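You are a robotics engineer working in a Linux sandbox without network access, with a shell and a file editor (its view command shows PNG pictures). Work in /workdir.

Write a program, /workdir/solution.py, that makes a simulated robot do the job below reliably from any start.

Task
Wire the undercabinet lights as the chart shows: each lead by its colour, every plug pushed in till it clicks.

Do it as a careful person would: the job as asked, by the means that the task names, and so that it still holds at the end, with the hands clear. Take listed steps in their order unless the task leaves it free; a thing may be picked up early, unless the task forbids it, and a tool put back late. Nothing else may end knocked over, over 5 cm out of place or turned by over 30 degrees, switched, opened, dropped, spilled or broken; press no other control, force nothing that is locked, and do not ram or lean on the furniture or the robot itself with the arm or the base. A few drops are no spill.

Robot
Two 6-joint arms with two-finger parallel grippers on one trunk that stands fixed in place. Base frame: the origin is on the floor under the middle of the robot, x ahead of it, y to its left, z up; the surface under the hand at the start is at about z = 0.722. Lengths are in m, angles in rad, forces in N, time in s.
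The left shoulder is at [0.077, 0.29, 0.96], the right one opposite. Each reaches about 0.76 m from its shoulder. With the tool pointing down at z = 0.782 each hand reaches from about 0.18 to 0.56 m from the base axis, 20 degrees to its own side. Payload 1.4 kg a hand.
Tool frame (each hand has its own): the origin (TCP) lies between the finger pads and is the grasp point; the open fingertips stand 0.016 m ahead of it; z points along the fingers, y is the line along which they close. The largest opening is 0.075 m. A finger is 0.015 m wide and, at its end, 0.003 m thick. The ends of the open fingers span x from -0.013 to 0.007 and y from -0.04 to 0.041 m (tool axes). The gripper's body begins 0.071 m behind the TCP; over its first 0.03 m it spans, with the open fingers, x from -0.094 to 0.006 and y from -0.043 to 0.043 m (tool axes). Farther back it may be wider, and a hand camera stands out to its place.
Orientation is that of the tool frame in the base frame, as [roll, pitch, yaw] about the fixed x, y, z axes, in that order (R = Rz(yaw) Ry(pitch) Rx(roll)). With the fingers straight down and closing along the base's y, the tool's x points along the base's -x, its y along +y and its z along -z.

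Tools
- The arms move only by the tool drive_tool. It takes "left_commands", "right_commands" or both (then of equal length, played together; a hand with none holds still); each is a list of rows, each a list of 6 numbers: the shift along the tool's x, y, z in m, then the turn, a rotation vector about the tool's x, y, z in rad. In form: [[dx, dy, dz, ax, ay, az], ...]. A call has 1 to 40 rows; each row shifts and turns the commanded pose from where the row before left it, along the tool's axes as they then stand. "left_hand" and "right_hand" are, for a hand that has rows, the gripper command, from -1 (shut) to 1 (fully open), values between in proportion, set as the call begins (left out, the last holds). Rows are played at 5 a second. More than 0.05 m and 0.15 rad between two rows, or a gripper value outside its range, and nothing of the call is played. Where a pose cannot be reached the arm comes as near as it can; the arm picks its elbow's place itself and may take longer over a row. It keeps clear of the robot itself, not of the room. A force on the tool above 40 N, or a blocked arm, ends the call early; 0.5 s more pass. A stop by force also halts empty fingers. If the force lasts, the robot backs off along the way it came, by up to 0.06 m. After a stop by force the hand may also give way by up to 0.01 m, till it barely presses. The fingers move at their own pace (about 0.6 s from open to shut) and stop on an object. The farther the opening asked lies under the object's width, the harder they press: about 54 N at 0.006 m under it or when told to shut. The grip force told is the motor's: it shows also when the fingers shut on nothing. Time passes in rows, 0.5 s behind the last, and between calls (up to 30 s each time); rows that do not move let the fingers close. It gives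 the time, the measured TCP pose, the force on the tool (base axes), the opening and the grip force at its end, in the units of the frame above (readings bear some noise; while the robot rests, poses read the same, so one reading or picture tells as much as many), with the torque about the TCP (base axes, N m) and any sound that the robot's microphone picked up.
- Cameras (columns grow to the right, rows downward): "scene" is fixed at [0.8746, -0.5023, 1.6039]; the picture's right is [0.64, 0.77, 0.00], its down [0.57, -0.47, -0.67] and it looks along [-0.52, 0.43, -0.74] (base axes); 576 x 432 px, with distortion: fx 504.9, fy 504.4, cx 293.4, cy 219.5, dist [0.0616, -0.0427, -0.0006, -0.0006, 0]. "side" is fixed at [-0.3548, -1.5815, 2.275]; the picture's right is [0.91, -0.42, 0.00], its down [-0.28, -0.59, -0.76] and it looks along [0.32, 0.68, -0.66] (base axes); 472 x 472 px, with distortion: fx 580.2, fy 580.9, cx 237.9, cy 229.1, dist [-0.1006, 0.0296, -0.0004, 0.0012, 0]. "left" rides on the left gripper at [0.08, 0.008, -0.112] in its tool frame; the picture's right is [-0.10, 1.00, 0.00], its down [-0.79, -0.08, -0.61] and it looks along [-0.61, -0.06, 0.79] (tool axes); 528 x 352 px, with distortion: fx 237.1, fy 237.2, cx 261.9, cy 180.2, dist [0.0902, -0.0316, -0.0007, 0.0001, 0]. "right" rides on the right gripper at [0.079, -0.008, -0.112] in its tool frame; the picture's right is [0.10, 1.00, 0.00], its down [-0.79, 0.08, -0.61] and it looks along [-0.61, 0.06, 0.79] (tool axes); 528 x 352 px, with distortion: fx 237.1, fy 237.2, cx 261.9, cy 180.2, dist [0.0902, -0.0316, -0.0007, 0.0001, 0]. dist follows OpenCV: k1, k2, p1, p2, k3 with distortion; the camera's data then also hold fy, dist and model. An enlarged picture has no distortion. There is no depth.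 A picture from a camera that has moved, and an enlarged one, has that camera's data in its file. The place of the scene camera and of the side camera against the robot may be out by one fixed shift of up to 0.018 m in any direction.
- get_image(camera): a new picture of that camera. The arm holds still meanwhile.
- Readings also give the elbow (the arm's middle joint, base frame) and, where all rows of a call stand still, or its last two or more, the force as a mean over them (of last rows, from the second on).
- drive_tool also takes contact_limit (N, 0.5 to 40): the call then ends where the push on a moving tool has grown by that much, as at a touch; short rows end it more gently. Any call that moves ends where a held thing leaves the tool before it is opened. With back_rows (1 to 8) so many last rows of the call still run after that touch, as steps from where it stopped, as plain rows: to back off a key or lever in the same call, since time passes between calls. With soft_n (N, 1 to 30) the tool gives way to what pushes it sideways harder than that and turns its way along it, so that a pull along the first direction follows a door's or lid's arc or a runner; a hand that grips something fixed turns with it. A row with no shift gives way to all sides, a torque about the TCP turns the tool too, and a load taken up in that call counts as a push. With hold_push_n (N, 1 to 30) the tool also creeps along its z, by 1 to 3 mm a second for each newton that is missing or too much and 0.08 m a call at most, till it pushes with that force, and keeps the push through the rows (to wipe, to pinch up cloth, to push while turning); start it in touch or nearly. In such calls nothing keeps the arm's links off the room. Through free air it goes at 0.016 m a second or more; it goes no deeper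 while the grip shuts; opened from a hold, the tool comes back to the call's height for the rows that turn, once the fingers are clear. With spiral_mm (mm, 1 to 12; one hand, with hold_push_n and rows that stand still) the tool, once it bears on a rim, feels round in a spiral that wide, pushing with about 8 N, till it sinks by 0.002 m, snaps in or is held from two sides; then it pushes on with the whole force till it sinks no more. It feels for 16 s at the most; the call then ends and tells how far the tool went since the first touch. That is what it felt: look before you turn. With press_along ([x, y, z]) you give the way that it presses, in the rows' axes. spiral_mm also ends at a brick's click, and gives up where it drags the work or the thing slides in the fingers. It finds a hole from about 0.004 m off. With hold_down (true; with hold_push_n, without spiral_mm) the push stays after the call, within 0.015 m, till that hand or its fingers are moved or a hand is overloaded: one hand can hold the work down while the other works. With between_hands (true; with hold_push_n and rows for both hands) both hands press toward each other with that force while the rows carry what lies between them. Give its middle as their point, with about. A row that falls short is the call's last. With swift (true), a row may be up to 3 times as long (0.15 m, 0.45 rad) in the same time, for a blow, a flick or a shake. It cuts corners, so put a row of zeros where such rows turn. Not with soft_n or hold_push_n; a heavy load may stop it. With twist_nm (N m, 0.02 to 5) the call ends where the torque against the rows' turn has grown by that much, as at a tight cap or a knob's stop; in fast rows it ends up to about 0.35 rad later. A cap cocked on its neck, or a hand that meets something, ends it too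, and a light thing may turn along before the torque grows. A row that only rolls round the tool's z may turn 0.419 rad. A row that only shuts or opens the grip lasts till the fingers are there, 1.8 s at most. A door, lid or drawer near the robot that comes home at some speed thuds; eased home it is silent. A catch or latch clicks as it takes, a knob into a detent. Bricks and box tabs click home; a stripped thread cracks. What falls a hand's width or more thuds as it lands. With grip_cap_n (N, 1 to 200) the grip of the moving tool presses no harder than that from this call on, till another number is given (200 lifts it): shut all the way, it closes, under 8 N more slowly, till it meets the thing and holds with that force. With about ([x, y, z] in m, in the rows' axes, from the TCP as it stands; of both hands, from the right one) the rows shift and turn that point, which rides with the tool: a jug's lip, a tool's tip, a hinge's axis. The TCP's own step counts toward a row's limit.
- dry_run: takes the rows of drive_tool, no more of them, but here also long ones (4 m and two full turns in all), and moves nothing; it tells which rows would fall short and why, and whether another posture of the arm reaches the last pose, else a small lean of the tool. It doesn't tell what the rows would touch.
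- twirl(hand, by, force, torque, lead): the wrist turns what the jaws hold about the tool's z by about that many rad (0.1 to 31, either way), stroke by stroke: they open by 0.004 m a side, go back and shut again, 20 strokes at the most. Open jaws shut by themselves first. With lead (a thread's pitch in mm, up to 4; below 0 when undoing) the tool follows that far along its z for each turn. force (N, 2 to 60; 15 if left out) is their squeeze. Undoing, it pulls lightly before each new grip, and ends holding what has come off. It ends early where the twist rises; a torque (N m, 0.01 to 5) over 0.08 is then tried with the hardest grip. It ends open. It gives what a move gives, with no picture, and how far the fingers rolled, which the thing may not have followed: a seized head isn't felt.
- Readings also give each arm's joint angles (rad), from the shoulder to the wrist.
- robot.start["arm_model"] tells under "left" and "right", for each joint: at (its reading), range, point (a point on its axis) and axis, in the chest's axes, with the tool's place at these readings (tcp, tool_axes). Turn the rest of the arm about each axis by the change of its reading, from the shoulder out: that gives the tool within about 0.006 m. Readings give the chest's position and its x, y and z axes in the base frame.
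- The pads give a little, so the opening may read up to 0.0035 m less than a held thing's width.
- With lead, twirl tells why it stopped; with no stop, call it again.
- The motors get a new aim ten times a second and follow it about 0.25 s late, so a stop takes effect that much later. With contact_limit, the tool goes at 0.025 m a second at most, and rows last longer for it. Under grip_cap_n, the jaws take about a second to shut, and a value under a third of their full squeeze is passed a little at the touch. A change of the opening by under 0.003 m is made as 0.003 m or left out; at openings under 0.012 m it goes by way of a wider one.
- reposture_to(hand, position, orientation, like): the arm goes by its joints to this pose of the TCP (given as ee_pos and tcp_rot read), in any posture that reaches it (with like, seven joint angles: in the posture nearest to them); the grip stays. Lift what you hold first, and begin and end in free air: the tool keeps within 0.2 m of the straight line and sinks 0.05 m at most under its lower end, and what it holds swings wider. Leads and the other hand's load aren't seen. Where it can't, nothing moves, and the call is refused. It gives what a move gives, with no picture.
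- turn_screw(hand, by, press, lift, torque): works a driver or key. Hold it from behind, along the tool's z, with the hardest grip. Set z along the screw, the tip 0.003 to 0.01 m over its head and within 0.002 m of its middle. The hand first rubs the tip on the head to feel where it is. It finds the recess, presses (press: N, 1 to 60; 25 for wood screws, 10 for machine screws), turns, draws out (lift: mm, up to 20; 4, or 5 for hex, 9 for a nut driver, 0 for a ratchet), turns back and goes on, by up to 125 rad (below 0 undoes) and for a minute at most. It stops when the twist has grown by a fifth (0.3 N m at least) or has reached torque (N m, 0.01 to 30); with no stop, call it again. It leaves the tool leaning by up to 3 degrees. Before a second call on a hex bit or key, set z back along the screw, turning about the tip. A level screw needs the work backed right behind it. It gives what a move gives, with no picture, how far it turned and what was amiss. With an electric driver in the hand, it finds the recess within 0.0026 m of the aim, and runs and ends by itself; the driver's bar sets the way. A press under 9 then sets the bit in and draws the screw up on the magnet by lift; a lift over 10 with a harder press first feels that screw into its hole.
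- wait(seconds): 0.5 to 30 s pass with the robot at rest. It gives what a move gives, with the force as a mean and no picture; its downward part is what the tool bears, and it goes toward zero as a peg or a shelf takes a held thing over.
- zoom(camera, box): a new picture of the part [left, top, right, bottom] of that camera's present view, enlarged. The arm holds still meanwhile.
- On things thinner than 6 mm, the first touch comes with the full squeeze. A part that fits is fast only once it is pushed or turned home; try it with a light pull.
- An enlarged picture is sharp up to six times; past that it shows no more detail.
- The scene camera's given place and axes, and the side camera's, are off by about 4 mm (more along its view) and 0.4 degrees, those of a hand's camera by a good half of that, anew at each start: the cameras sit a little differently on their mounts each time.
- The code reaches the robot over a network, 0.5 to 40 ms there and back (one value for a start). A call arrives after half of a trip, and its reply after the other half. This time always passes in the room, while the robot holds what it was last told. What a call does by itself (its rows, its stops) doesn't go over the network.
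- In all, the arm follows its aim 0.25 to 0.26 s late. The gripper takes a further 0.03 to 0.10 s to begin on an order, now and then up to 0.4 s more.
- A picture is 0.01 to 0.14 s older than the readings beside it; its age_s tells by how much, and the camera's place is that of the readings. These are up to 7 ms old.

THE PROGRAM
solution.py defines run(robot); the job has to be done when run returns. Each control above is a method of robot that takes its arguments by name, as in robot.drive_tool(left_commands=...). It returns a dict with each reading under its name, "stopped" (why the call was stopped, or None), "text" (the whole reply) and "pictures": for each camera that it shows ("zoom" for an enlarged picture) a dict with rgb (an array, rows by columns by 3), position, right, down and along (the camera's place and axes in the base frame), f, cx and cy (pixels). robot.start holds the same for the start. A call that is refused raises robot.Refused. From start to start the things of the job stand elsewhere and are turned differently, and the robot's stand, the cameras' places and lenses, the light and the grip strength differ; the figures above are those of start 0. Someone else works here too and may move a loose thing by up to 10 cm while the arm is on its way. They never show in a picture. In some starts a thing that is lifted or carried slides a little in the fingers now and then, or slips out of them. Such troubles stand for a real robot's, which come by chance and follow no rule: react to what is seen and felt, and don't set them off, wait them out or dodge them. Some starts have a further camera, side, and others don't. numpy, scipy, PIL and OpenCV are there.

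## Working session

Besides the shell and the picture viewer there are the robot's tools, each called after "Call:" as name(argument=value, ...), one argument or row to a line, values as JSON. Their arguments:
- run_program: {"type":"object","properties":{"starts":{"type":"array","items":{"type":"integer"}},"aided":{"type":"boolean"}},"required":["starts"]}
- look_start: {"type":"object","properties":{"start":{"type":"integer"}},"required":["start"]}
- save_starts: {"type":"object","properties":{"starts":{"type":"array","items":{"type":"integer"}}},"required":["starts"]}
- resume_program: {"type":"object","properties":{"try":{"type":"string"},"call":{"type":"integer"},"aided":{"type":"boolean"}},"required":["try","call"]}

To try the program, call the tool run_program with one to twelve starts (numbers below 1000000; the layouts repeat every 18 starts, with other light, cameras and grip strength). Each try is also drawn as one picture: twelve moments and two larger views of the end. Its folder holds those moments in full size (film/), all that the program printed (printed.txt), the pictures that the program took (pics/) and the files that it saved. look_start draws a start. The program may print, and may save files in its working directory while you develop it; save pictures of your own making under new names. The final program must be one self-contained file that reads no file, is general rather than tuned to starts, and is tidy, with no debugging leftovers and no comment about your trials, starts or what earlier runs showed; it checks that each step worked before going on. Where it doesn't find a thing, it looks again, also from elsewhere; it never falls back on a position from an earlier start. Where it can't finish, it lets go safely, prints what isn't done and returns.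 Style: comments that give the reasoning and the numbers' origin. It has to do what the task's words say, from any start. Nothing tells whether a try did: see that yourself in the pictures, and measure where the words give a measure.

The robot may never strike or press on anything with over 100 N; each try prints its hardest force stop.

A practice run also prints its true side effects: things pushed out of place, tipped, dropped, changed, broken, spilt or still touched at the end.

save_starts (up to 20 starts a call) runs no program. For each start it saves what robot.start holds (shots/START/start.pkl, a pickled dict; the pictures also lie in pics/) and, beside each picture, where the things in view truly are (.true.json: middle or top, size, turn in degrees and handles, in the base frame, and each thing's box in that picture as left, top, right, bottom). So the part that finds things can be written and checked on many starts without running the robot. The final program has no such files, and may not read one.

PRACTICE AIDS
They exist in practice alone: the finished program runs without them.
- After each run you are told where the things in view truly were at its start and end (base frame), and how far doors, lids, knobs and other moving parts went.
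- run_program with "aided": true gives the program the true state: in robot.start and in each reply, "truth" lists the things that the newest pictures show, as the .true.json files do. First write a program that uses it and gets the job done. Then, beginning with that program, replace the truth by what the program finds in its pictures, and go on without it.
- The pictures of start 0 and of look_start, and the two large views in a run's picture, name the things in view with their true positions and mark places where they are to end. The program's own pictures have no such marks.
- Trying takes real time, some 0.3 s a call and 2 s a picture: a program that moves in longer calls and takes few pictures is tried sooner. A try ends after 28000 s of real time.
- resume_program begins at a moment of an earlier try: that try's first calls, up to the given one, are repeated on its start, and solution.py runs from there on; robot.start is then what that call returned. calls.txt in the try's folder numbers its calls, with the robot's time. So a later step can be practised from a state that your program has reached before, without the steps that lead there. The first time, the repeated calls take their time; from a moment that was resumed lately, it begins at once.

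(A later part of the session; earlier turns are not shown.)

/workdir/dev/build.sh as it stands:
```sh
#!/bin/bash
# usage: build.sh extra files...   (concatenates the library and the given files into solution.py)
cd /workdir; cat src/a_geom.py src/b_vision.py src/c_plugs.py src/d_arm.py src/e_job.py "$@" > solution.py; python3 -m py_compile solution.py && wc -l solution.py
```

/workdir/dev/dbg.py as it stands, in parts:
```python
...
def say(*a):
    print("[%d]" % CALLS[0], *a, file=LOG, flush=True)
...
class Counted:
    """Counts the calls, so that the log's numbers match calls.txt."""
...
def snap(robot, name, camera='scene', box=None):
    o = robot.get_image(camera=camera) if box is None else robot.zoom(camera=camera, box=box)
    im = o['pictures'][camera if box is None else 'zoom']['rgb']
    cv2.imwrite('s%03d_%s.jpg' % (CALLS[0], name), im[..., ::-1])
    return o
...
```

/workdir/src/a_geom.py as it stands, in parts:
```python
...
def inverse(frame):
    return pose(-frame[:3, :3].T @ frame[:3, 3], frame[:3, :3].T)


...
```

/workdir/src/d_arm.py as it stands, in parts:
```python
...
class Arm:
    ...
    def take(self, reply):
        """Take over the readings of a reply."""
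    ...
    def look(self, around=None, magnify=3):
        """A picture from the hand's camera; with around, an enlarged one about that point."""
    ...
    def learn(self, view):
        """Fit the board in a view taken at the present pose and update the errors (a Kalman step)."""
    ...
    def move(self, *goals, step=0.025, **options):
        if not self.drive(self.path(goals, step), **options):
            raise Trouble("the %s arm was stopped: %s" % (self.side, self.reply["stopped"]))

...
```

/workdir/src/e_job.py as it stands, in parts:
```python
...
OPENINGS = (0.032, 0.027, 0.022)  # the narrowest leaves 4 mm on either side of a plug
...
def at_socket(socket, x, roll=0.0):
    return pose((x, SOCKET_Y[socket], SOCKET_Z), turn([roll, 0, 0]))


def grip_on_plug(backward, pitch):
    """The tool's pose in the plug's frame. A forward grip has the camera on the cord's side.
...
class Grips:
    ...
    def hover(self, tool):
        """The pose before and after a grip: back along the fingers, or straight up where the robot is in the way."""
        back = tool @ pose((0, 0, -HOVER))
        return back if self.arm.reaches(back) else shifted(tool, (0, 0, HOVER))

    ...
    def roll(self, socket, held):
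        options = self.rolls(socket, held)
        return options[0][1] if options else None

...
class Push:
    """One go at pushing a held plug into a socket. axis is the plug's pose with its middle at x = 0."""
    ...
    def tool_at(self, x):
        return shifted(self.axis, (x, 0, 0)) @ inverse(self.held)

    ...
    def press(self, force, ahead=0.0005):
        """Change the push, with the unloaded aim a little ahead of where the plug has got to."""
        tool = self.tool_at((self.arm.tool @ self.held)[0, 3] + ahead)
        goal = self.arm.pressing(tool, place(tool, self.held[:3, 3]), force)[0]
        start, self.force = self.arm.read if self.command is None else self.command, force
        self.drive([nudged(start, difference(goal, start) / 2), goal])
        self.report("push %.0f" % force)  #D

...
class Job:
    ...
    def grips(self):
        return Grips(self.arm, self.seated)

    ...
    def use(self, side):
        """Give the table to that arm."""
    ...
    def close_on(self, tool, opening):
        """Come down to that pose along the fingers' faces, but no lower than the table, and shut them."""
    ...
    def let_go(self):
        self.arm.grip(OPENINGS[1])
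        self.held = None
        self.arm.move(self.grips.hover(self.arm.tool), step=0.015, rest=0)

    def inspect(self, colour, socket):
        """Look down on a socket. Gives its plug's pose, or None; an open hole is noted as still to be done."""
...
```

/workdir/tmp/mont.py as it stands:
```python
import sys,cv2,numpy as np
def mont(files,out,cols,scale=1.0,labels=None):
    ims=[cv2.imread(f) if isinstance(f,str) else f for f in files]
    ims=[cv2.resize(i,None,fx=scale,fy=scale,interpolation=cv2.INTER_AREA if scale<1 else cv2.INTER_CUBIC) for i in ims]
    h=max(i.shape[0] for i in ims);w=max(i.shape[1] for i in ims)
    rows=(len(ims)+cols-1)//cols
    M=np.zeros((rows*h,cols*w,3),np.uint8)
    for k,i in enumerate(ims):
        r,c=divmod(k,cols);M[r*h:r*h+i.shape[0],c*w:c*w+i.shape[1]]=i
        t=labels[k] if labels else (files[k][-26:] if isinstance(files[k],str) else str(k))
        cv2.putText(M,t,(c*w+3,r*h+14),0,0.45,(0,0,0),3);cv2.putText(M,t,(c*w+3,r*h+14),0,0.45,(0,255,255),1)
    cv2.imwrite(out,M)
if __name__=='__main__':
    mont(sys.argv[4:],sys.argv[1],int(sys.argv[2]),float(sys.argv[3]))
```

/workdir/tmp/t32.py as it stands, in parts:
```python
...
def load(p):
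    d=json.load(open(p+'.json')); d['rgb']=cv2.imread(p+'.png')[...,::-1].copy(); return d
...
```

```bash
cd /workdir && grep -h "heard" runs/028_start*/log.txt | sed 's/.*\(heard.*\)/\1/' | sed 's/[0-9.]\+/N/g' | sort | uniq -c | sort -rn | head; grep -v "^\[[0-9]*\] \(learn \|push\|spot\|gate2\|touch\|hole\|rub\|edge roll\|inhand\)" runs/028_start7/log.txt | cut -c1-230 | sed -n 30,100p
```

```text
     94 heard: snap
      2 heard: snap / stops so far: N
[225] closed 0.013 [-0.7  1.1 -0.5  0.3 -0.1 -0.3] [ 2.4 -2.5  3.1] 0.032
[242] DEPTH 0 [-20.8  -1.   -0.4   0.1  -0.5   0.3] [-12.1   3.5   2.2] 
[249] SEATED DRIVER OUT [-15.9  -0.5   0.3   0.7   0.3  -0.5] [-0.7 -1.2  5.3] 
[254] INSPECT DRIVER OUT [ 0.6  0.1  0.   7.7 -1.   0.4] 0.64 hole 0.0 truth [-8. 65. 36. 31. 90.] [ -9. 236.  36.  90.  89.]
[261] mount [-3.  -1.8  6.8  0.   0.   0. ]
[279] SURVEY green [-159.4 -201.5    7.1  179.6   -0.8   -0.5] [-159.6 -243.3    7.3  179.5   -0.9   -1.5] truth [-154. -206.    7.  -90.   90.] [-154. -248.    7.  -90.   90.]
[286] closed 0.0132 [-0.4 -0.5 -0.9 -0.3  0.1  0. ] [ 4.7 -0.4  2.7] 0.032
[286] landing [-110.  -100.     6.9   76.8    0.     0. ] 1.0
[289] hang [-121.6 -237.9  475.1 -105.3   -7.1   47.7] [-110. -297.   38.  -49.   18.] [-111. -244.  473.  165.   88.]
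[302] SURVEY green [-106.7 -102.3   10.    72.1    1.3   42.7] [-124.4 -289.9    7.1  -17.9    0.3    1.4] truth [-120. -295.    7.   72.   90.] [-102. -107.   10.  162.   90.]
[311] closed 0.0132 [ 0.2  1.  -0.2  0.2 -0.  -0.3] [-2.3 -1.6  5.8] 0.027
[328] DEPTH 0 [-20.1   0.1  -0.2  -0.2  -0.3   0.3] [-15.   -2.4   0.4] 
[335] SEATED DIMMER C [-15.2  -0.1   0.2  -0.3   0.1   0.2] [-2.7  0.6  4.6] 
[340] INSPECT DIMMER C [ 0.8  0.4  0.1 -3.4 -0.8 -0.4] 0.75 hole 0.0 truth [-119. -294.    7.   64.   90.] [ -8. -73.  36.  90.  90.]
[347] SURVEY green [-124.3 -289.5    7.   -25.7   -0.     1.1] truth [-119. -294.    7.   64.   90.] [ -8. -73.  36.  90.  90.]
[353] closed 0.013 [ 1.2  0.3 -0.1 -0.  -0.2 -0.1] [-1.8 -0.7 -0.1] 0.032
[370] DEPTH 0 [-20.    0.2  -0.3  -0.2   0.2  -0.1] [-18.   -1.9   6.8] 
[378] SEATED RANGE [-15.7   0.3  -0.1  -0.2   0.4   0.1] [1.3 0.2 5.5] 
[383] INSPECT RANGE [ 0.7  0.5  0.1 -3.2 -0.4 -0.3] 0.7 hole 0.0 truth [  -8. -149.   36.   90.   90.] [ -8. -73.  36.  90.  90.]
[394] SURVEY yellow [-208.4 -373.     7.3  171.8   -1.4   -1.1] [-214.3 -414.5    7.4  171.7   -0.8   -2.6] truth [-203. -378.    7.  -98.   90.] [-208. -420.    7.  -98.   90.]
[401] closed 0.0132 [-0.3  0.3 -0.3 -0.1  0.1 -0. ] [-4.5  2.8  2.4] 0.032
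[401] landing [-135.  -160.     6.9   66.9    0.     0. ] 1.0
[404] hang [-120.7 -294.5  474.  -114.7   -5.4   47.5] [-108. -358.   47.  -17.    3.] [-111. -305.  470.  156.   80.]
[413] no plug at [  38. -108. -150.]
[414] no plug at [  12.  -118.   142.5]
[415] no plug at [  50. -126.   15.]
[416] no plug at [  74.  -106.   -22.5]
[421] no plug at [ 156. -446.   30.]
[422] no plug at [ 102.  -448.   157.5]
[423] no plug at [ 134. -426. -150.]
[427] no plug at [ -14. -294. -150.]
[428] no plug at [  38.  -310.   157.5]
[429] no plug at [  30. -292. -150.]
[433] no plug at [ 248. -400.  180.]
[434] no plug at [ 274. -400.    0.]
[435] no plug at [ 300. -400.    0.]
[439] no plug at [110.  70.  30.]
[440] no plug at [  86.   88. -150.]
[441] no plug at [  60.   86. -150.]
[442] no plug at [ 58.  66. 180.]
[446] SURVEY yellow [ -89.3 -381.8   13.3  116.6   29.1    5.1] [ 319.7 -703.6   11.6   -3.3   12.1   68.7] truth [ -97. -475.   13.   98.   60.] [-143. -609.  286. -149.    7.]
[448] no plug at [ -89.3 -381.8  116.6]
[448] TROUBLE the yellow plug isn't where it was seen
[459] SURVEY yellow [-100.1 -472.2    7.6  103.2   -1.6    2.5] [-135.2 -505.     9.1 -177.9   -0.    25. ] truth [ -95. -478.    7.  -31.   90.] [-130. -511.    9.   94.   89.]
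[469] backing off 4.8 -2.6
[471] closed 0.0132 [ 1.1 -0.1  0.8 -0.2  0.3  0.2] [-1.1  0.7  2.3] 0.027
[471] landing [-135.  -160.     6.9   66.9    0.     0. ] 1.0
[474] hang [-122.8 -303.4  479.1 -115.5   -6.9   47.1] [-125. -345.   41.   -2.    2.] [-109. -312.  473.  150.   87.]
[487] SURVEY yellow [-135.8 -161.8    9.4   98.9   -2.5   20.2] [-154.3 -319.6    8.9  -63.5   -7.     3.3] truth [-149. -325.    7. -154.   90.] [-130. -167.    9.    8.   90.]
[496] closed 0.0132 [ 0.9 -0.2 -0.6 -0.1 -0.3 -0. ] [-0.4 -0.   1.8] 0.032
[513] DEPTH 0 [-18.6   1.2  -0.8   0.   -0.3  -0.1] [-14.5  -4.5   0.4] 
[522] SEATED DIMMER A [-12.9   0.7  -0.8  -0.4  -0.5   0.7] [3.3 4.4 1.8] 
[527] INSPECT DIMMER A [ 0.7  0.3  0.1 -5.4 -0.7 -0.4] 0.66 hole 0.0 truth [-143. -293.    7.   11.   90.] [-8. 19. 36. 64. 90.]
[534] SURVEY yellow [-148.1 -288.3    7.3  -78.9   -0.7   -2.1] truth [-143. -293.    7.   11.   90.] [-8. 19. 36. 64. 90.]
[543] closed 0.0132 [ 0.6 -1.2  0.8 -0.1  0.  -0. ] [3.1 2.8 1.5] 0.032
[560] DEPTH 0 [-23.8   0.2  -1.    0.4  -0.1  -0.1] [-10.9   0.3   2.7] 
[566] DEPTH 0.0035 [-18.1   0.6  -0.    0.7  -0.3  -0.3] [-15.3   0.5   3.3] 
[573] SEATED BAR [-16.2   0.5   0.3   0.2  -0.1  -0. ] [ 0.1 -0.6  6.6] 
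[578] INSPECT BAR [ 0.4  0.8  0.1 -4.7 -0.7 -1.7] 0.58 hole 0.0 truth [  -9. -237.   36.   89.   90.] [-8. 19. 36. 72. 90.]
[581] INSPECT DIMMER A [ 0.6  0.3  0.1 -5.6 -0.7  0. ] 0.69 hole 0.0 truth [  -9. -237.   36.   89.   90.] [-8. 19. 36. 72. 90.]
[584] INSPECT BAR [ 0.3  0.9  0.1 -4.8 -1.  -1.6] 0.68 hole 0.0 truth [  -9. -237.   36.   89.   90.] [-8. 19. 36. 72. 90.]
[587] INSPECT DIMMER C [ 0.7  0.4  0.1 -3.2 -0.8 -0.1] 0.73 hole 0.0 truth [  -8. -149.   36.   90.   90.] [ -8. -73.  36.  90.  90.]
[590] INSPECT RANGE [ 0.7  0.5  0.1 -3.3 -0.8 -0.3] 0.69 hole 0.0 truth [  -8. -149.   36.   90.   90.] [ -8. -73.  36.  90.  90.]
[594] INSPECT DIMMER IN [ 0.4  0.3  0.1  4.7 -0.9  0.4] 0.63 hole 0.0 truth [-8. 65. 36. 31. 90.] [ -9. 236.  36.  90.  89.]
[597] INSPECT DRIVER OUT [ 0.6  0.   0.   7.7 -1.   0.4] 0.68 hole 0.0 truth [-8. 65. 36. 31. 90.] [ -9. 236.  36.  90.  89.]
[600] INSPECT DIMMER B [ 0.2  0.3  0.1  5.  -1.5  0.1] 0.7 hole 0.0 truth [ -8. -27.  36.  70.  91.] [ -9. 141.  36.  91.  90.]
[603] INSPECT SINK [ 0.4 -0.   0.1  3.4 -1.7  0.7] 0.81 hole 0.0 truth [ -8. -27.  36.  70.  91.] [ -9. 141.  36.  91.  90.]
[604] END [] [604]
```

```bash
cd /workdir && awk -F'[][]' '$2>=170 && $2<=235' runs/028_start14/log.txt | grep -v "learn \|spot" | cut -c1-200; echo; awk -F'[][]' '$2>=405 && $2<=462' runs/028_start1/log.txt | grep -v "learn \|spot" | cut -c1-200; ls runs/028_start14/*check*.jpg runs/028_start1/*check*.jpg | tr '\n' ' '
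```

```text
[171] closed 0.0126 [-0.2  1.1  1.2  0.3 -0.3  0.7] [-1.6  0.2  0.7] 0.027
[178] inhand [-1.2  0.2 -0.1 -0.2 -1.1  0.1] 60 0.7 0.0126
[178] hole DIMMER IN -0.0 [-0.    0.32  0.2 ] 0.84375
[182] gate2 [-28.7   0.5  -0.1  -0.    0.2   0.2] [-4.7  2.3  1.3] 
[183] touch [-24.2  -0.9  -0.5   0.1   0.4   0.1] [-6.2  2.2  2.9] 
[184] push 2 [-23.5  -0.   -0.8   0.    0.3  -0.1] [ 0.5 -1.6  3.4] 
[185] push 4 [-22.9  -0.6  -0.6   0.    0.1  -0.1] [-8.7  2.6  3.8] 
[186] push 6 [-22.2  -0.7  -0.4   0.    0.1  -0.1] [-13.4   3.1   4.5] 
[187] push 8 [-21.7  -0.8  -0.3   0.    0.1  -0.1] [-16.4   3.    6.5] 
[188] DEPTH 0 [-24.4  -0.3  -1.2   0.1   0.5  -0.4] [-16.4   3.    6.5] 
[189] push 6 [-22.1  -0.6  -0.4   0.1   0.3  -0.2] [-14.2   2.6   4.1] 
[190] push 4 [-22.6  -0.3  -0.5   0.2   0.4  -0.3] [-5.9  1.7  5.6] 
[191] rub [-20.    0.4  -1.1   0.8  -0.1  -0.4] [-6.8 -0.1  3.4] 
[192] push 6 [-19.3   0.3  -0.7   0.4   0.   -0.3] [-9.6  0.1  0.5] 
[193] push 8 [-18.7   0.2  -0.4   0.3  -0.   -0.3] [-9.4 -0.7  1.3] 
[194] DEPTH 0.0035 [-21.4   0.2  -1.7   0.4   0.5  -0.6] [-9.4 -0.7  1.3] 
[195] push 10 [-17.2  -0.2  -0.1   0.2  -0.3  -0.2] [-16.6   2.7   1. ] 
[196] push 12 [-15.6  -0.3  -0.2   0.2  -0.3  -0.1] [-20.2   4.3   0.7] 
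[197] push 14 [-11.9  -0.3   0.6   0.1  -0.5   0.1] [-17.    1.   -1.1] heard: snap
[198] push 16 [-10.6   0.    0.6   0.4  -0.1  -0.3] [-21.2   0.4   3.6] 
[199] push 18 [-10.1  -0.2   0.7   0.4  -0.1  -0.2] [-28.8   5.2   5.4] 
[200] push 11 [-12.9   0.1   0.1   0.4   0.1  -0.4] [-6.5 -2.4  4.8] 
[201] push 4 [-14.4   0.7  -0.7   0.5   0.4  -0.6] [-4.3 -1.4  4.3] 
[202] push 0 [-16.3   0.2  -1.4   0.3   0.4  -0.8] [ 1.5 -2.   4.8] 
[203] SEATED DIMMER IN [-16.6   0.   -1.4   0.3   0.4  -0.9] [ 1.5 -2.   4.8] 
[208] INSPECT DIMMER IN [-0.8  0.4  0.1  3.8 -3.2  0.3] 0.71 hole 0.09375 truth [-16.  59.  35.  16.  93.] [-99. 232.   7. 126.  90.]
[216] closed 0.0131 [-0.4  0.3 -0.8  0.5  0.3 -0.2] [-3.2  1.8  2.8] 0.027
[217] push 2 [-13.8   1.2   0.    0.4  -0.    0. ] [ 0.5 -1.9 -0.1] 
[218] push 4 [-13.2   1.2  -0.    0.3  -0.1   0.1] [-9.   3.   1.4] 
[219] push 6 [-12.7   1.4   0.1   0.2  -0.2   0.1] [-5.9 -0.4  3. ] 
[220] push 8 [-12.2   1.2   0.3   0.1  -0.4   0.2] [-6.8 -0.4  2.8] 
[221] push 10 [-11.5   1.    0.9   0.1  -0.4   0.3] [-12.1   1.7  -0.4] 
[222] push 12 [-10.6   1.4   0.9  -0.1  -0.5   0.3] [-14.   -0.5   3. ] 
[223] push 14 [-10.1   0.9   1.2  -0.1  -0.5   0.3] [-20.5   2.9   3.5] 
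[224] push 16 [-9.3  1.   1.6 -0.3 -0.4  0.5] [-26.1   4.8   1.8] 
[225] push 18 [-8.8  0.9  2.1 -0.4 -0.5  0.5] [-22.7   1.7   2.9] 
[226] push 11 [-11.3   0.5   1.2  -0.4  -0.7   0.3] [-5.7 -1.2 -3.1] 
[227] push 4 [-13.1   0.7   0.4  -0.2  -0.4   0.1] [ 0.3 -1.3 -3.1] 
[228] push 0 [-14.9   0.3  -0.3  -0.2  -0.2  -0. ] [ 4.1 -3.7 -1.9] 
[233] INSPECT DIMMER IN [-0.8  0.4  0.1  3.2 -3.6  0.5] 0.78 hole 0.09375 truth [-16.  59.  35.  -6.  94.] [-99. 232.   7. 126.  90.]

[408] inhand [ 1.4  0.5  0.5 -0.3  1.  -0.6] 51 0.6 0.0129
[408] hole DIMMER A 0.0 [-0.    0.18 -0.33] 0.65625
[412] gate2 [-30.4  -4.3  -2.3  -0.6   0.1   0.1] [-3.1 -4.6 -0.1] 
[413] touch [-25.6  -1.6   0.6  -0.8   0.8   0.1] [-7.  -3.2  4.8] 
[414] push 2 [-25.2  -1.4   0.3  -0.7   0.5  -0. ] [-1.3  5.6  4.9] 
[415] push 4 [-24.3  -2.1   0.   -0.6   0.   -0.1] [-10.9  -5.    3.9] 
[416] push 6 [-21.8  -2.1   1.1  -0.4  -0.2  -0.2] [-9.  -1.7  3.1] 
[417] push 8 [-19.8  -2.6   1.2  -0.6  -0.3  -0.1] [-18.9 -10.8   2.8] 
[418] DEPTH 0 [-23.6  -0.4  -0.   -0.5   0.3   0.9] [-18.9 -10.8   2.8] 
[419] push 6 [-20.3  -2.3   1.   -0.9  -0.1   0.1] [-16.1  -9.2   4.5] 
[420] push 4 [-20.4  -2.    0.7  -0.8   0.1   0.3] [-9.4 -2.2  3.6] 
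[421] rub [-20.8  -1.5  -0.   -0.3   0.6   0.3] [-14.  -10.9   4.4] 
[422] push 6 [-20.3  -1.6   0.3  -0.4   0.6   0.3] [-16.3 -12.5   2.8] 
[423] push 8 [-19.6  -2.1   0.5  -0.5   0.2   0.1] [-16.5 -10.1   3.1] 
[424] DEPTH 0.0035 [-19.6  -2.1   0.5  -0.5   0.2   0.1] [-16.5 -10.1   3.1] 
[425] push 10 [-18.4  -3.1   0.7  -0.7   0.2   0. ] [-16.5  -5.1   4.1] 
[426] push 12 [-16.1  -3.2   1.1  -0.5  -0.1   0. ] [-19.9 -11.4   3.4] 
[427] push 14 [-13.6  -3.5   1.2  -0.6  -0.3  -0.2] [-22.8 -10.1   4.1] heard: snap
[428] push 16 [-12.   -4.2   1.5  -0.9  -0.2  -0.3] [-27.4 -13.2   4.6] 
[429] push 18 [-11.4  -4.7   2.   -1.1  -0.2  -0.5] [-16.4   6.5   5.6] 
[430] push 11 [-14.   -2.9   1.2  -0.9   0.   -0. ] [-22.9 -11.8   2.2] 
[431] push 4 [-16.3  -1.6   0.5  -0.8   0.4   0.2] [-12.4  -6.    3.1] 
[432] push 0 [-18.4  -0.9  -0.2  -0.5   0.3   0.5] [-10.   -9.4   1.9] 
[433] SEATED DIMMER A [-20.2  -0.3  -0.   -0.5   0.5   0.8] [-10.   -9.4   1.9] 
[438] INSPECT DIMMER A [-1.2  0.5  0.   8.5 -2.5  1.3] 0.61 hole 0.0 truth [ -94. -324.    7.   17.   90.] [ -9.  22.  35. 167.  93.]
[444] closed 0.0129 [ 0.6 -0.9  1.5 -0.6 -0.   0. ] [1.6 2.7 3.3] 0.027
[445] push 2 [-13.7  -1.6   1.1  -0.5  -0.5  -0.1] [1.9 7.8 7.1] 
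[446] push 4 [-12.6  -2.2   1.2  -0.5  -0.8  -0.1] [-6.4 -1.7  5.4] 
[447] push 6 [-11.8  -2.6   1.3  -0.8  -0.6  -0.3] [-15.6 -11.    3.9] 
[448] push 8 [-10.9  -3.    1.5  -0.9  -0.6  -0.4] [-18.3 -11.6   4. ] 
[449] push 10 [-9.9 -3.6  1.7 -0.9 -0.6 -0.5] [-17.7  -8.3   4.8] 
[450] push 12 [-9.3 -4.2  2.  -1.2 -0.7 -0.3] [-6.8  9.7  9.7] 
[451] push 14 [-8.2 -4.3  2.  -1.4 -0.7 -0.3] [-25.1 -12.6   5.5] 
[452] push 16 [-7.3 -5.   2.5 -1.3 -0.8 -0.5] [-11.2  11.    8.4] 
[453] push 18 [-6.7 -5.6  2.9 -1.4 -0.8 -0.7] [-21.2  -2.    5.6] 
[454] push 11 [-10.4  -3.1   2.1  -0.9  -0.9  -0.2] [-5.1  7.5  6. ] 
[455] push 4 [-12.5  -2.2   1.2  -0.9  -0.7   0.1] [-6.2  0.2  4.6] 
[456] push 0 [-14.4  -1.4   0.6  -0.8  -0.5   0.3] [-0.7  2.3  5.4] 
[461] INSPECT DIMMER A [-1.   0.2  0.1 -4.1 -3.2 -0.2] 0.57 hole 0.0 truth [ -94. -324.    7.   17.   90.] [ -9.  22.  35. 155.  93.]
runs/028_start1/v084_check.jpg runs/028_start1/v127_check.jpg runs/028_start1/v195_check.jpg runs/028_start1/v237_check.jpg runs/028_start1/v319_check.jpg runs/028_start1/v360_check.jpg runs/028_start1/v438_check.jpg runs/028_start1/v461_check.jpg runs/028_start1/v530_check.jpg runs/028_start1/v533_check.jpg runs/028_start1/v561_check.jpg runs/028_start1/v588_check.jpg runs/028_start1/v591_check.jpg runs/028_start1/v594_check.jpg runs/028_start1/v598_check.jpg runs/028_start1/v601_check.jpg runs/028_start1/v604_check.jpg runs/028_start1/v607_check.jpg runs/028_start14/v086_check.jpg runs/028_start14/v131_check.jpg runs/028_start14/v208_check.jpg runs/028_start14/v233_check.jpg runs/028_start14/v299_check.jpg runs/028_start14/v386_check.jpg runs/028_start14/v432_check.jpg runs/028_start14/v519_check.jpg runs/028_start14/v561_check.jpg runs/028_start14/v564_check.jpg runs/028_start14/v567_check.jpg runs/028_start14/v570_check.jpg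 runs/028_start14/v573_check.jpg runs/028_start14/v577_check.jpg runs/028_start14/v602_check.jpg runs/028_start14/v627_check.jpg runs/028_start14/v630_check.jpg runs/028_start14/v633_check.jpg 
```

```bash
cd /workdir && for s in 1 2 21 5 7 8 9 10 11 12 13 14; do echo "start $s: $(grep 'heard' runs/028_start$s/log.txt | awk '{print $3}' | tr '\n' ' ') | $(grep '\] SEATED' runs/028_start$s/log.txt | sed 's/[^[]*\[[0-9]*\][^[]*\[ *\([-0-9.]*\).*/\1/' | tr '\n' ' ')"; done
cat > dev/latch.py <<'EOF'

def run(robot):
    robot = Counted(robot)
    job = Job.__new__(Job)
    job.robot = robot
    st = pickle.load(open("/workdir/shots/14/start.pkl", "rb")) if False else None
    print(robot.start.keys())
    print(robot.start["pictures"].keys())
EOF
dev/build.sh dev/dbg.py dev/latch.py
```

```text
start 1: 14 14 12 10 12 10 14 10  | -15. -15.3 -14.9 -15. -15.6 -15.9 -20.2 -15.6 
start 2: 16 10 12 12 14 14 14 10  | -14.8 -15.8 -15.8 -16. -15.6 -15.7 -15.1 -16.6 
start 21: 12 14 12 12 10 16 16 10  | -14.6 -15.8 -15.1 -15.6 -15.6 -15.8 -14.2 -15.5 
start 5: 10 12 14 12 10 14 12 12  | -15.4 -15.6 -14.6 -15.3 -15.6 -14.9 -14.4 -15.2 
start 7: [-15. 14 10 10 10 12 14 10  | -18.1 -15.5 -15.6 -15.9 -15.2 -15.7 -12.9 -16.2 
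start 8: 10 14 14 12 12 12 16 10  | -13.6 -15.4 -14.6 -15.6 -16.4 -16.1 -15.7 -16.1 
start 9: 16 10 16 10 14 12 12 12  | -14.6 -15.3 -14.1 -15.4 -15. -15.4 -14.6 -14.9 
start 10: 14 12 14 12 12 10 12 12  | -14.4 -14.2 -14.4 -15.9 -14.8 -15.5 -10.6 -14.8 
start 11: 12 12 16 12 14 16 14 14  | -14.1 -15.2 -15.1 -14.9 -15.5 -15.9 -14.7 -15.1 
start 12: 14 14 14 14 12 18 16 14  | -15.4 -15.5 -15.5 -15.4 -14.6 -15.6 -13.9 -13.7 
start 13: 14 14 12 12 16 12 16 14  | -14.6 -15.2 -14.4 -15.3 -14.7 -15. -14. -15.5 
start 14: 16 12 14 12 16 14 10 12  | -15.7 -15.5 -16.6 -15.5 -15.1 -15.7 -14.3 -14.6 
1698 solution.py
```

Call:
resume_program(
  try="028_start14",
  call=233,
  aided=true,
)

```text
start 14: the program ran to its end; ended at 305 s after 0 calls; force stops 0; side effects: none; picture: runs/029_start14/film.png
truly, at the start (base frame, m): red lead middle [0.444, 0.53, 0.725]; red plug middle [0.312, 0.521, 0.729], turned -77.0 degrees; red plug middle [0.321, 0.48, 0.729], turned -77.0 degrees; blue lead middle [0.369, 0.389, 0.725]; blue plug middle [0.247, 0.437, 0.729], turned -103.0 degrees; blue plug middle [0.237, 0.396, 0.729], turned -103.0 degrees; green lead middle [0.366, -0.287, 0.725]; green plug middle [0.236, -0.267, 0.729], turned -89.0 degrees; green plug middle [0.236, -0.309, 0.729], turned -89.0 degrees; yellow lead middle [0.56, -0.404, 0.725]; yellow plug middle [0.431, -0.377, 0.729], turned -92.0 degrees; yellow plug middle [0.43, -0.419, 0.729], turned -92.0 degrees
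truly, at the end (base frame, m): red lead middle [0.264, 0.154, 0.735]; red plug middle [0.415, 0.122, 0.757], turned -6.0 degrees; red plug middle [0.332, 0.295, 0.729], turned 126.0 degrees; blue lead middle [0.295, 0.109, 0.735]; blue plug middle [0.416, 0.03, 0.758], turned 90.0 degrees; blue plug middle [0.416, 0.198, 0.758], turned 91.0 degrees; green lead middle [0.366, -0.287, 0.725]; green plug middle [0.236, -0.267, 0.729], turned -89.0 degrees; green plug middle [0.236, -0.309, 0.729], turned -89.0 degrees; yellow lead middle [0.56, -0.404, 0.725]; yellow plug middle [0.431, -0.377, 0.729], turned -92.0 degrees; yellow plug middle [0.43, -0.419, 0.729], turned -92.0 degrees; wiring chart middle [0.811, 0.09, 0.855], turned -94.0 degrees
dict_keys(['stopped', 'text', 'time_s', 'left_ee_pos', 'left_tcp_rot', 'left_contact_force', 'left_wrist_torque', 'left_width', 'left_gripper_force', 'left_joint angles', 'left_elbow', 'right_ee_pos', 'right_tcp_rot', 'right_contact_force', 'right_wrist_torque', 'right_width', 'right_gripper_force', 'right_joint angles', 'right_elbow', 'chest position', 'chest axes', '3.53 times; it has an f, cx and cy of its own', 'truth', 'pictures', 'arm_model'])
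dict_keys(['zoom'])
```

```bash
cd /workdir && cat > dev/resume.py <<'EOF'

def resumed(robot, number, side, seated=()):
    now = robot.start
    robot = Counted(robot)
    robot.start = pickle.load(open("/workdir/shots/%d/start.pkl" % number, "rb"))
    job = Job(robot)
    for arm in job.arms.values():
        arm.take(now)
    job.seated = {socket: 18 for socket in seated}
    job.use(side)
    return robot, job
EOF
cat > dev/latch.py <<'EOF'

def run(robot):
    robot, job = resumed(robot, 14, "left", ["DIMMER B", "SINK", "DIMMER IN"])
    arm, colour, socket = job.arm, "red", "DIMMER IN"
    def regrip():
        plug = job.inspect(colour, socket)
        held = inverse(grip_on_plug(False, 0.55))
        push = Push(arm, held, at_socket(socket, 0, job.grips.roll(socket, held) or 0))
        arm.move(job.grips.hover(push.tool_at(plug[0, 3])), opening=OPENINGS[1])
        arm.learn(arm.look())
        job.close_on(push.tool_at(plug[0, 3]), OPENINGS[1])
        return push
    def state(name):
        o = snap(robot, name, "left", [200, 130, 330, 217])
        say(name, [t for t in o["truth"] if t["name"] == "red plug"] if isinstance(o["truth"], list) else [t for t in o["truth"]["things"] if t["name"] == "red plug"])
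    push = regrip()
    state("gripped")
    for f in range(2, 24, 2):
        push.press(f)
        if f in (6, 12, 18, 22): state("push%d" % f)
    for f in (14, 8, 4):
        push.press(f, 0)
    state("eased")
    job.let_go()
    push = regrip()
    for f in range(0, -22, -2):
        push.press(f, 0)
        state("pull%d" % -f)
        if (arm.tool @ push.held)[0, 3] < -0.024: break
    for f in range(2, 24, 2):
        push.press(f)
    state("again")
    for f in (14, 8, 4):
        push.press(f, 0)
    job.let_go()
    job.inspect(colour, socket)
EOF
dev/build.sh dev/dbg.py dev/resume.py dev/latch.py
```

```text
1737 solution.py
```

Call:
resume_program(
  try="028_start14",
  call=233,
  aided=true,
)

```text
start 14: the program ran to its end; ended at 413 s after 98 calls; force stops 0; side effects: none; picture: runs/030_start14/film.png
truly, at the start (base frame, m): red lead middle [0.444, 0.53, 0.725]; red plug middle [0.312, 0.521, 0.729], turned -77.0 degrees; red plug middle [0.321, 0.48, 0.729], turned -77.0 degrees; blue lead middle [0.369, 0.389, 0.725]; blue plug middle [0.247, 0.437, 0.729], turned -103.0 degrees; blue plug middle [0.237, 0.396, 0.729], turned -103.0 degrees; green lead middle [0.366, -0.287, 0.725]; green plug middle [0.236, -0.267, 0.729], turned -89.0 degrees; green plug middle [0.236, -0.309, 0.729], turned -89.0 degrees; yellow lead middle [0.56, -0.404, 0.725]; yellow plug middle [0.431, -0.377, 0.729], turned -92.0 degrees; yellow plug middle [0.43, -0.419, 0.729], turned -92.0 degrees
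truly, at the end (base frame, m): red lead middle [0.262, 0.151, 0.73]; red plug middle [0.406, 0.108, 0.75], turned 75.0 degrees; red plug middle [0.33, 0.292, 0.729], turned 136.0 degrees; blue lead middle [0.295, 0.109, 0.735]; blue plug middle [0.416, 0.03, 0.758], turned 90.0 degrees; blue plug middle [0.416, 0.198, 0.758], turned 91.0 degrees; green lead middle [0.366, -0.287, 0.725]; green plug middle [0.236, -0.267, 0.729], turned -89.0 degrees; green plug middle [0.236, -0.309, 0.729], turned -89.0 degrees; yellow lead middle [0.56, -0.404, 0.725]; yellow plug middle [0.431, -0.377, 0.729], turned -92.0 degrees; yellow plug middle [0.43, -0.419, 0.729], turned -92.0 degrees; wiring chart middle [0.811, 0.09, 0.855], turned -94.0 degrees
```

```bash
cd /workdir && grep -v "learn " runs/030_start14/log.txt | cut -c1-330
```

```text
[0] board [430.8  63.  722.   -0.    0.    0. ]
[7] mount [ 1.2 -0.1 -1.9  0.   0.   0. ]
[20] INSPECT DIMMER IN [-0.8  0.4  0.1  2.4 -3.5  0.3] 0.77 hole 0.125 truth [-16.  59.  35.  -6.  94.] [-99. 232.   7. 126.  90.]
[28] closed 0.0131 [-0.9  0.7 -0.6  0.2  0.3 -0.1] [-3.1  2.5  2.8] 0.027
[29] gripped [{'name': 'red plug', 'centre': [0.415, 0.122, 0.757], 'size': [0.014, 0.014, 0.048], 'yaw': 0.0, 'tilt': 94, 'foot_top_z': [0.748, 0.765]}, {'name': 'red plug', 'centre': [0.332, 0.295, 0.729], 'size': [0.014, 0.014, 0.048], 'yaw': 126.0, 'tilt': 90, 'foot_top_z': [0.722, 0.736]}]
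[30] push 2 [-15.3   0.6  -0.4   0.2   0.1  -0.1] [-2.5  0.8  3.8] 
[31] push 4 [-14.3   0.9  -0.3   0.2  -0.    0.1] [-10.6   4.6   1.8] 
[32] push 6 [-13.7   1.2   0.3   0.2  -0.    0.2] [-4.8 -0.1  2.2] 
[33] push6 [{'name': 'red plug', 'centre': [0.415, 0.122, 0.757], 'size': [0.014, 0.014, 0.048], 'yaw': 2.0, 'tilt': 94, 'foot_top_z': [0.748, 0.765]}, {'name': 'red plug', 'centre': [0.332, 0.295, 0.729], 'size': [0.014, 0.014, 0.048], 'yaw': 126.0, 'tilt': 90, 'foot_top_z': [0.722, 0.736]}]
[34] push 8 [-13.2   1.4   0.3   0.2  -0.1   0.3] [-13.5   3.5   3.4] 
[35] push 10 [-12.7   1.1   0.7   0.2  -0.3   0.3] [-13.8   4.4   3.4] 
[36] push 12 [-11.7   1.2   0.6   0.3  -0.1   0.3] [-21.4   6.9   5.6] 
[37] push12 [{'name': 'red plug', 'centre': [0.415, 0.122, 0.757], 'size': [0.014, 0.014, 0.048], 'yaw': 6.0, 'tilt': 93, 'foot_top_z': [0.749, 0.765]}, {'name': 'red plug', 'centre': [0.332, 0.295, 0.729], 'size': [0.014, 0.014, 0.048], 'yaw': 126.0, 'tilt': 90, 'foot_top_z': [0.722, 0.736]}]
[38] push 14 [-10.8   1.5   1.2   0.1  -0.1   0.3] [-22.5   4.3   6. ] 
[39] push 16 [-10.2   1.3   1.4   0.2  -0.2   0.5] [-25.7   5.9   7.6] 
[40] push 18 [-9.7  1.2  1.6  0.2 -0.   0.5] [-29.4   6.3   6. ] 
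[41] push18 [{'name': 'red plug', 'centre': [0.415, 0.122, 0.757], 'size': [0.014, 0.014, 0.048], 'yaw': 7.0, 'tilt': 93, 'foot_top_z': [0.749, 0.765]}, {'name': 'red plug', 'centre': [0.332, 0.295, 0.729], 'size': [0.014, 0.014, 0.048], 'yaw': 126.0, 'tilt': 90, 'foot_top_z': [0.722, 0.736]}]
[42] push 20 [-9.2  1.   1.9  0.2 -0.1  0.5] [-29.6   6.6   7.1] 
[43] push 22 [-8.5  1.3  2.3  0.3 -0.   0.7] [-34.8   5.5   7.4] 
[44] push22 [{'name': 'red plug', 'centre': [0.415, 0.122, 0.757], 'size': [0.014, 0.014, 0.048], 'yaw': 10.0, 'tilt': 93, 'foot_top_z': [0.749, 0.765]}, {'name': 'red plug', 'centre': [0.332, 0.295, 0.729], 'size': [0.014, 0.014, 0.048], 'yaw': 126.0, 'tilt': 90, 'foot_top_z': [0.722, 0.736]}]
[45] push 14 [-10.7   1.8   0.7   0.5   0.5   0.4] [-19.4  -1.   12.7] 
[46] push 8 [-12.8   1.5   0.2   0.5   0.7   0.2] [-9.3  0.3  9. ] 
[47] push 4 [-14.1   1.8  -0.3   0.3   0.3   0.1] [-3.9 -1.6  7.5] 
[48] eased [{'name': 'red plug', 'centre': [0.415, 0.122, 0.757], 'size': [0.014, 0.014, 0.048], 'yaw': 1.0, 'tilt': 93, 'foot_top_z': [0.748, 0.765]}, {'name': 'red plug', 'centre': [0.332, 0.295, 0.729], 'size': [0.014, 0.014, 0.048], 'yaw': 126.0, 'tilt': 90, 'foot_top_z': [0.722, 0.736]}]
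[53] INSPECT DIMMER IN [-0.5  0.2  0.1  3.3 -2.8  0.7] 0.76 hole 0.0625 truth [-16.  59.  35.  12.  93.] [-99. 232.   7. 126.  90.]
[60] closed 0.0131 [-0.3  0.7 -0.2  0.3 -0.  -0. ] [-4.5  2.3  2.6] 0.027
[61] push 0 [-14.5   1.1  -0.3   0.3   0.1   0. ] [-5.1  3.1  5.4] 
[62] pull0 [{'name': 'red plug', 'centre': [0.415, 0.122, 0.757], 'size': [0.014, 0.014, 0.048], 'yaw': 10.0, 'tilt': 93, 'foot_top_z': [0.749, 0.765]}, {'name': 'red plug', 'centre': [0.332, 0.295, 0.729], 'size': [0.014, 0.014, 0.048], 'yaw': 126.0, 'tilt': 90, 'foot_top_z': [0.722, 0.736]}]
[63] push -2 [-15.3   0.3  -0.8   0.4   0.3  -0.1] [ 1.2 -1.4  4.7] 
[64] pull2 [{'name': 'red plug', 'centre': [0.415, 0.122, 0.757], 'size': [0.014, 0.014, 0.048], 'yaw': 8.0, 'tilt': 93, 'foot_top_z': [0.749, 0.765]}, {'name': 'red plug', 'centre': [0.332, 0.295, 0.729], 'size': [0.014, 0.014, 0.048], 'yaw': 126.0, 'tilt': 90, 'foot_top_z': [0.722, 0.736]}]
[65] push -4 [-16.4  -0.1  -1.    0.4   0.4  -0.3] [ 2.7 -0.7  5.4] 
[66] pull4 [{'name': 'red plug', 'centre': [0.415, 0.122, 0.757], 'size': [0.014, 0.014, 0.048], 'yaw': 5.0, 'tilt': 93, 'foot_top_z': [0.749, 0.765]}, {'name': 'red plug', 'centre': [0.332, 0.295, 0.729], 'size': [0.014, 0.014, 0.048], 'yaw': 126.0, 'tilt': 90, 'foot_top_z': [0.722, 0.736]}]
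[67] push -6 [-18.    0.2  -1.6   0.3   0.4  -0.4] [3.6 0.7 2.5] 
[68] pull6 [{'name': 'red plug', 'centre': [0.415, 0.122, 0.757], 'size': [0.014, 0.014, 0.048], 'yaw': -1.0, 'tilt': 93, 'foot_top_z': [0.749, 0.765]}, {'name': 'red plug', 'centre': [0.332, 0.295, 0.729], 'size': [0.014, 0.014, 0.048], 'yaw': 126.0, 'tilt': 90, 'foot_top_z': [0.722, 0.736]}]
[69] push -8 [-19.    0.2  -2.1   0.3   0.5  -0.5] [5.5 3.2 3.1] 
[70] pull8 [{'name': 'red plug', 'centre': [0.415, 0.122, 0.757], 'size': [0.014, 0.014, 0.048], 'yaw': -2.0, 'tilt': 93, 'foot_top_z': [0.749, 0.765]}, {'name': 'red plug', 'centre': [0.332, 0.295, 0.729], 'size': [0.014, 0.014, 0.048], 'yaw': 126.0, 'tilt': 90, 'foot_top_z': [0.722, 0.736]}]
[71] push -10 [-19.5   0.7  -2.2   0.3   0.4  -0.5] [ 8.9 -0.7  1.3] 
[72] pull10 [{'name': 'red plug', 'centre': [0.415, 0.122, 0.757], 'size': [0.014, 0.014, 0.048], 'yaw': -4.0, 'tilt': 93, 'foot_top_z': [0.748, 0.765]}, {'name': 'red plug', 'centre': [0.332, 0.295, 0.729], 'size': [0.014, 0.014, 0.048], 'yaw': 126.0, 'tilt': 90, 'foot_top_z': [0.722, 0.736]}]
[73] push -12 [-20.5   0.7  -2.4   0.3   0.5  -0.5] [10.9  1.7  0.1] 
[74] pull12 [{'name': 'red plug', 'centre': [0.415, 0.122, 0.757], 'size': [0.014, 0.014, 0.048], 'yaw': -4.0, 'tilt': 93, 'foot_top_z': [0.748, 0.765]}, {'name': 'red plug', 'centre': [0.332, 0.295, 0.729], 'size': [0.014, 0.014, 0.048], 'yaw': 127.0, 'tilt': 90, 'foot_top_z': [0.722, 0.736]}]
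[75] push -14 [-23.1   2.1  -3.7   0.5   0.9  -0.6] [14.   1.6 -0.3] 
[76] pull14 [{'name': 'red plug', 'centre': [0.415, 0.122, 0.757], 'size': [0.014, 0.014, 0.048], 'yaw': -4.0, 'tilt': 93, 'foot_top_z': [0.748, 0.765]}, {'name': 'red plug', 'centre': [0.332, 0.295, 0.729], 'size': [0.014, 0.014, 0.048], 'yaw': 127.0, 'tilt': 90, 'foot_top_z': [0.722, 0.736]}]
[77] push -16 [-87.1  17.2 -20.7   3.6  14.7  -2.9] [-1.4  3.   2.5] heard: pop
[78] pull16 [{'name': 'red plug', 'centre': [0.342, 0.14, 0.736], 'size': [0.014, 0.014, 0.048], 'yaw': 163.0, 'tilt': 78, 'foot_top_z': [0.723, 0.748]}, {'name': 'red plug', 'centre': [0.331, 0.293, 0.729], 'size': [0.014, 0.014, 0.048], 'yaw': 137.0, 'tilt': 90, 'foot_top_z': [0.722, 0.736]}]
[79] push 2 [-80.3  -2.5   0.5  -0.2  -0.8  -0.4] [ 2.7 -0.7 -0.7] 
[80] push 4 [-65.7  -6.3   5.7  -1.4  -3.    0.6] [-2.9  1.1  2.7] 
[81] push 6 [-42.4  -8.2  10.7  -2.1  -5.4   1.3] [-2.7  1.8  1.6] 
[82] push 8 [-21.9  -8.6  11.1  -1.8  -4.9   1.2] [-11.    1.3   2.7] 
[83] push 10 [-19.6  -6.2   2.1  -1.2  -0.3  -0.3] [-18.2   1.6   4.2] 
[84] push 12 [-19.   -5.9   1.4  -1.1   0.1  -0.4] [-23.4   3.5   4.8] 
[85] push 14 [-18.4  -6.1   0.8  -1.2   0.2  -0.4] [-25.2   3.1   7.1] 
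[86] push 16 [-18.   -6.2   1.2  -1.1   0.2  -0.4] [-19.2  -0.1   4.9] 
[87] push 18 [-17.2  -6.2   1.5  -1.2   0.1  -0.3] [-22.4  -1.1   3.9] 
[88] push 20 [-16.6  -6.6   1.7  -1.2   0.1  -0.3] [-31.2   3.8   5.3] 
[89] push 22 [-15.7  -6.3   1.8  -1.    0.3  -0.2] [-30.5   1.3   8.9] 
[90] again [{'name': 'red plug', 'centre': [0.406, 0.114, 0.757], 'size': [0.014, 0.014, 0.048], 'yaw': -33.0, 'tilt': 92, 'foot_top_z': [0.749, 0.764]}, {'name': 'red plug', 'centre': [0.33, 0.292, 0.729], 'size': [0.014, 0.014, 0.048], 'yaw': 136.0, 'tilt': 90, 'foot_top_z': [0.722, 0.736]}]
[91] push 14 [-18.1  -5.7   0.5  -1.    0.9  -0.5] [-20.1  -2.3   7.1] 
[92] push 8 [-20.3  -6.2  -0.5  -1.    0.9  -0.7] [-7.5 -1.9  1.6] 
[93] push 4 [-21.5  -6.1  -1.3  -1.    0.7  -0.8] [-0.7 -3.1 -2.9] 
[98] INSPECT DIMMER IN [-0.8  0.2 -0.  -2.7 -0.1 -0.2] 0.06 hole 1.0 truth [-25.  45.  28.  75.  77.] [-101.  229.    7.  136.   90.]
```

```bash
cd /workdir && python3 tmp/mont.py tmp/m.jpg 2 1.0 runs/028_start14/v208_check.jpg runs/028_start1/v438_check.jpg runs/030_start14/s044_push22.jpg runs/028_start1/v601_check.jpg
```

```text
(no output)
```

View /workdir/tmp/m.jpg

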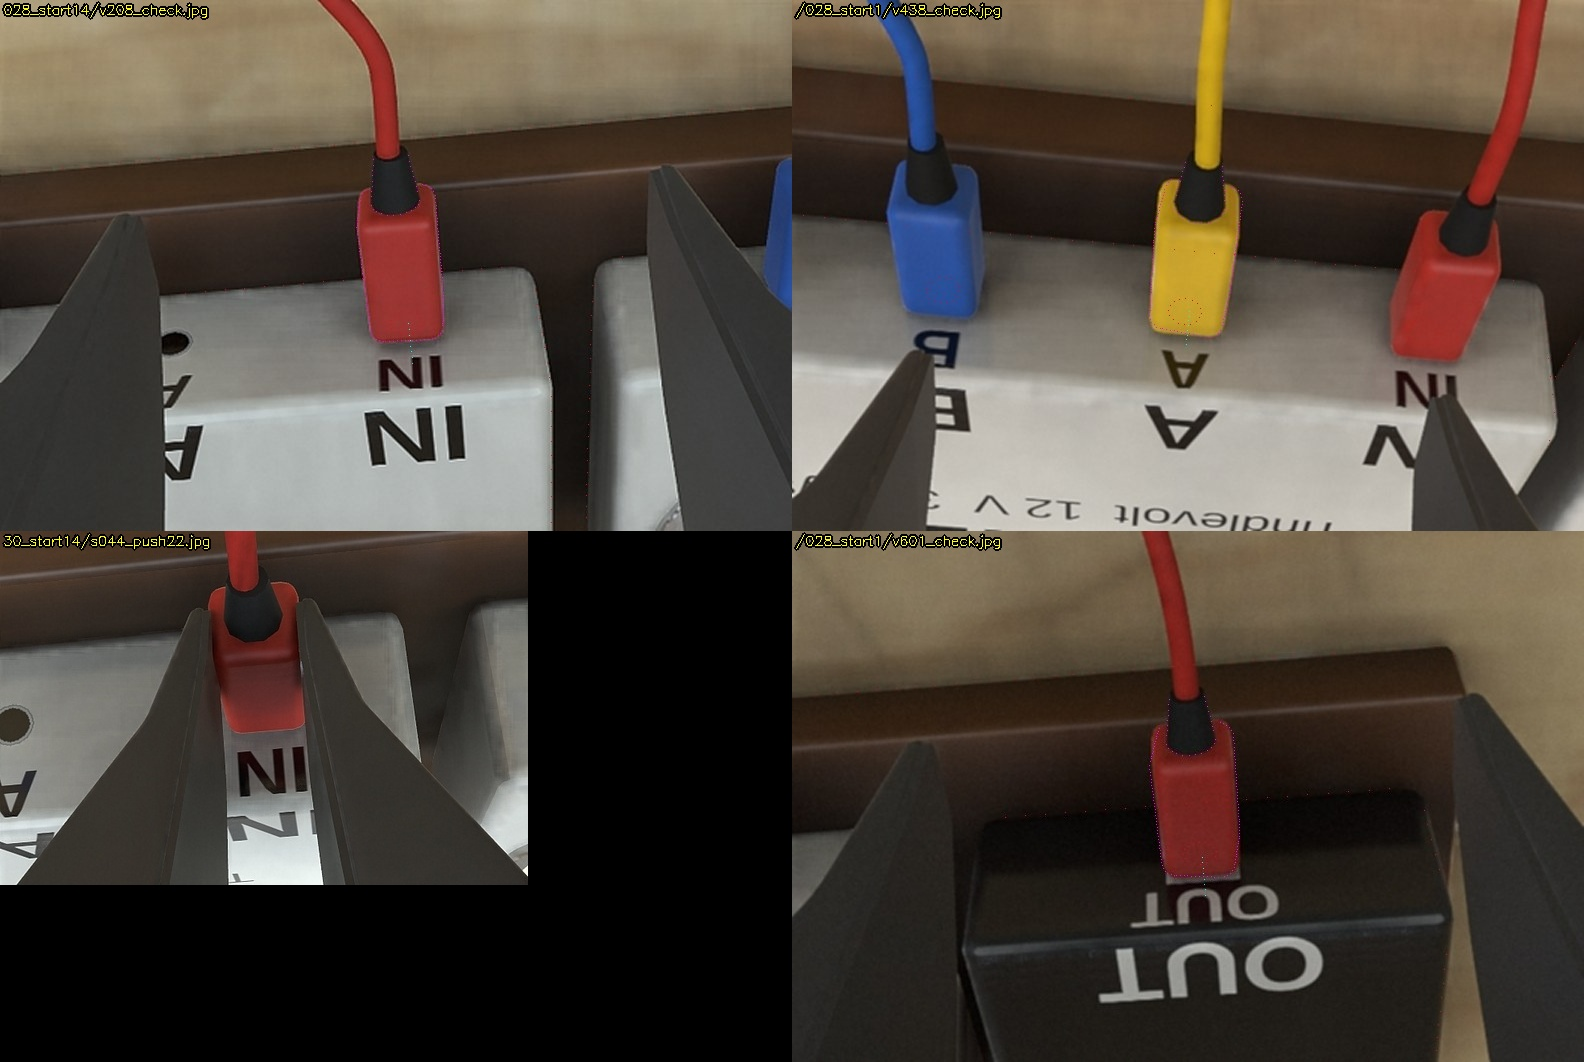

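```bash
cd /workdir && ls runs/028_start7 | grep "[sv]4[0-7].*jpg" | tr '\n' ' '; python3 tmp/mont.py tmp/m.jpg 3 0.8 runs/028_start7/s404_hang.jpg runs/028_start7/v412_survey.jpg runs/028_start7/v420_survey.jpg runs/028_start7/v426_survey.jpg runs/028_start7/s449_trouble.jpg runs/028_start7/pics/41[0-2]_right.png; sed -n 400,412p runs/028_start7/calls.txt
```

```text
s404_hang.jpg s449_trouble.jpg s474_hang.jpg v412_survey.jpg v413_gone.jpg v413_spot.jpg v414_gone.jpg v414_spot.jpg v415_gone.jpg v415_spot.jpg v416_gone.jpg v416_spot.jpg v419_survey.jpg v420_spot.jpg v421_gone.jpg v421_spot.jpg v422_gone.jpg v422_spot.jpg v423_gone.jpg v423_spot.jpg v426_survey.jpg v427_gone.jpg v427_spot.jpg v428_gone.jpg v428_spot.jpg v429_gone.jpg v429_spot.jpg v432_survey.jpg v433_gone.jpg v433_spot.jpg v434_gone.jpg v434_spot.jpg v435_gone.jpg v435_spot.jpg v438_survey.jpg v439_gone.jpg v439_spot.jpg v440_gone.jpg v440_spot.jpg v441_gone.jpg v441_spot.jpg v442_gone.jpg v442_spot.jpg v445_survey.jpg v446_spot.jpg v448_gone.jpg v448_spot.jpg v454_survey.jpg v457_survey.jpg v458_spot.jpg v459_spot.jpg v461_spot.jpg 400 514.4 s drive_tool
401 515.9 s drive_tool
402 524.7 s drive_tool
403 530.0 s drive_tool
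404 530.0 s get_image
405 535.1 s drive_tool
406 536.7 s drive_tool
407 538.0 s drive_tool
408 540.3 s drive_tool
409 541.2 s drive_tool
410 546.2 s drive_tool
411 546.2 s get_image
412 546.2 s zoom[ WARN:0@0.010] global loadsave.cpp:275 findDecoder imread_('runs/028_start7/v420_survey.jpg'): can't open/read file: check file path/integrity
[ WARN:0@0.014] global loadsave.cpp:275 findDecoder imread_('runs/028_start7/pics/41[0-2]_right.png'): can't open/read file: check file path/integrity
Traceback (most recent call last):
  File "/workdir/tmp/mont.py", line 14, in <module>
    mont(sys.argv[4:],sys.argv[1],int(sys.argv[2]),float(sys.argv[3]))
    ~~~~^^^^^^^^^^^^^^^^^^^^^^^^^^^^^^^^^^^^^^^^^^^^^^^^^^^^^^^^^^^^^^
  File "/workdir/tmp/mont.py", line 4, in mont
    ims=[cv2.resize(i,None,fx=scale,fy=scale,interpolation=cv2.INTER_AREA if scale<1 else cv2.INTER_CUBIC) for i in ims]
         ~~~~~~~~~~^^^^^^^^^^^^^^^^^^^^^^^^^^^^^^^^^^^^^^^^^^^^^^^^^^^^^^^^^^^^^^^^^^^^^^^^^^^^^^^^^^^^^^^
cv2.error: OpenCV(4.12.0) /io/opencv/modules/imgproc/src/resize.cpp:4208: error: (-215:Assertion failed) !ssize.empty() in function 'resize'
```

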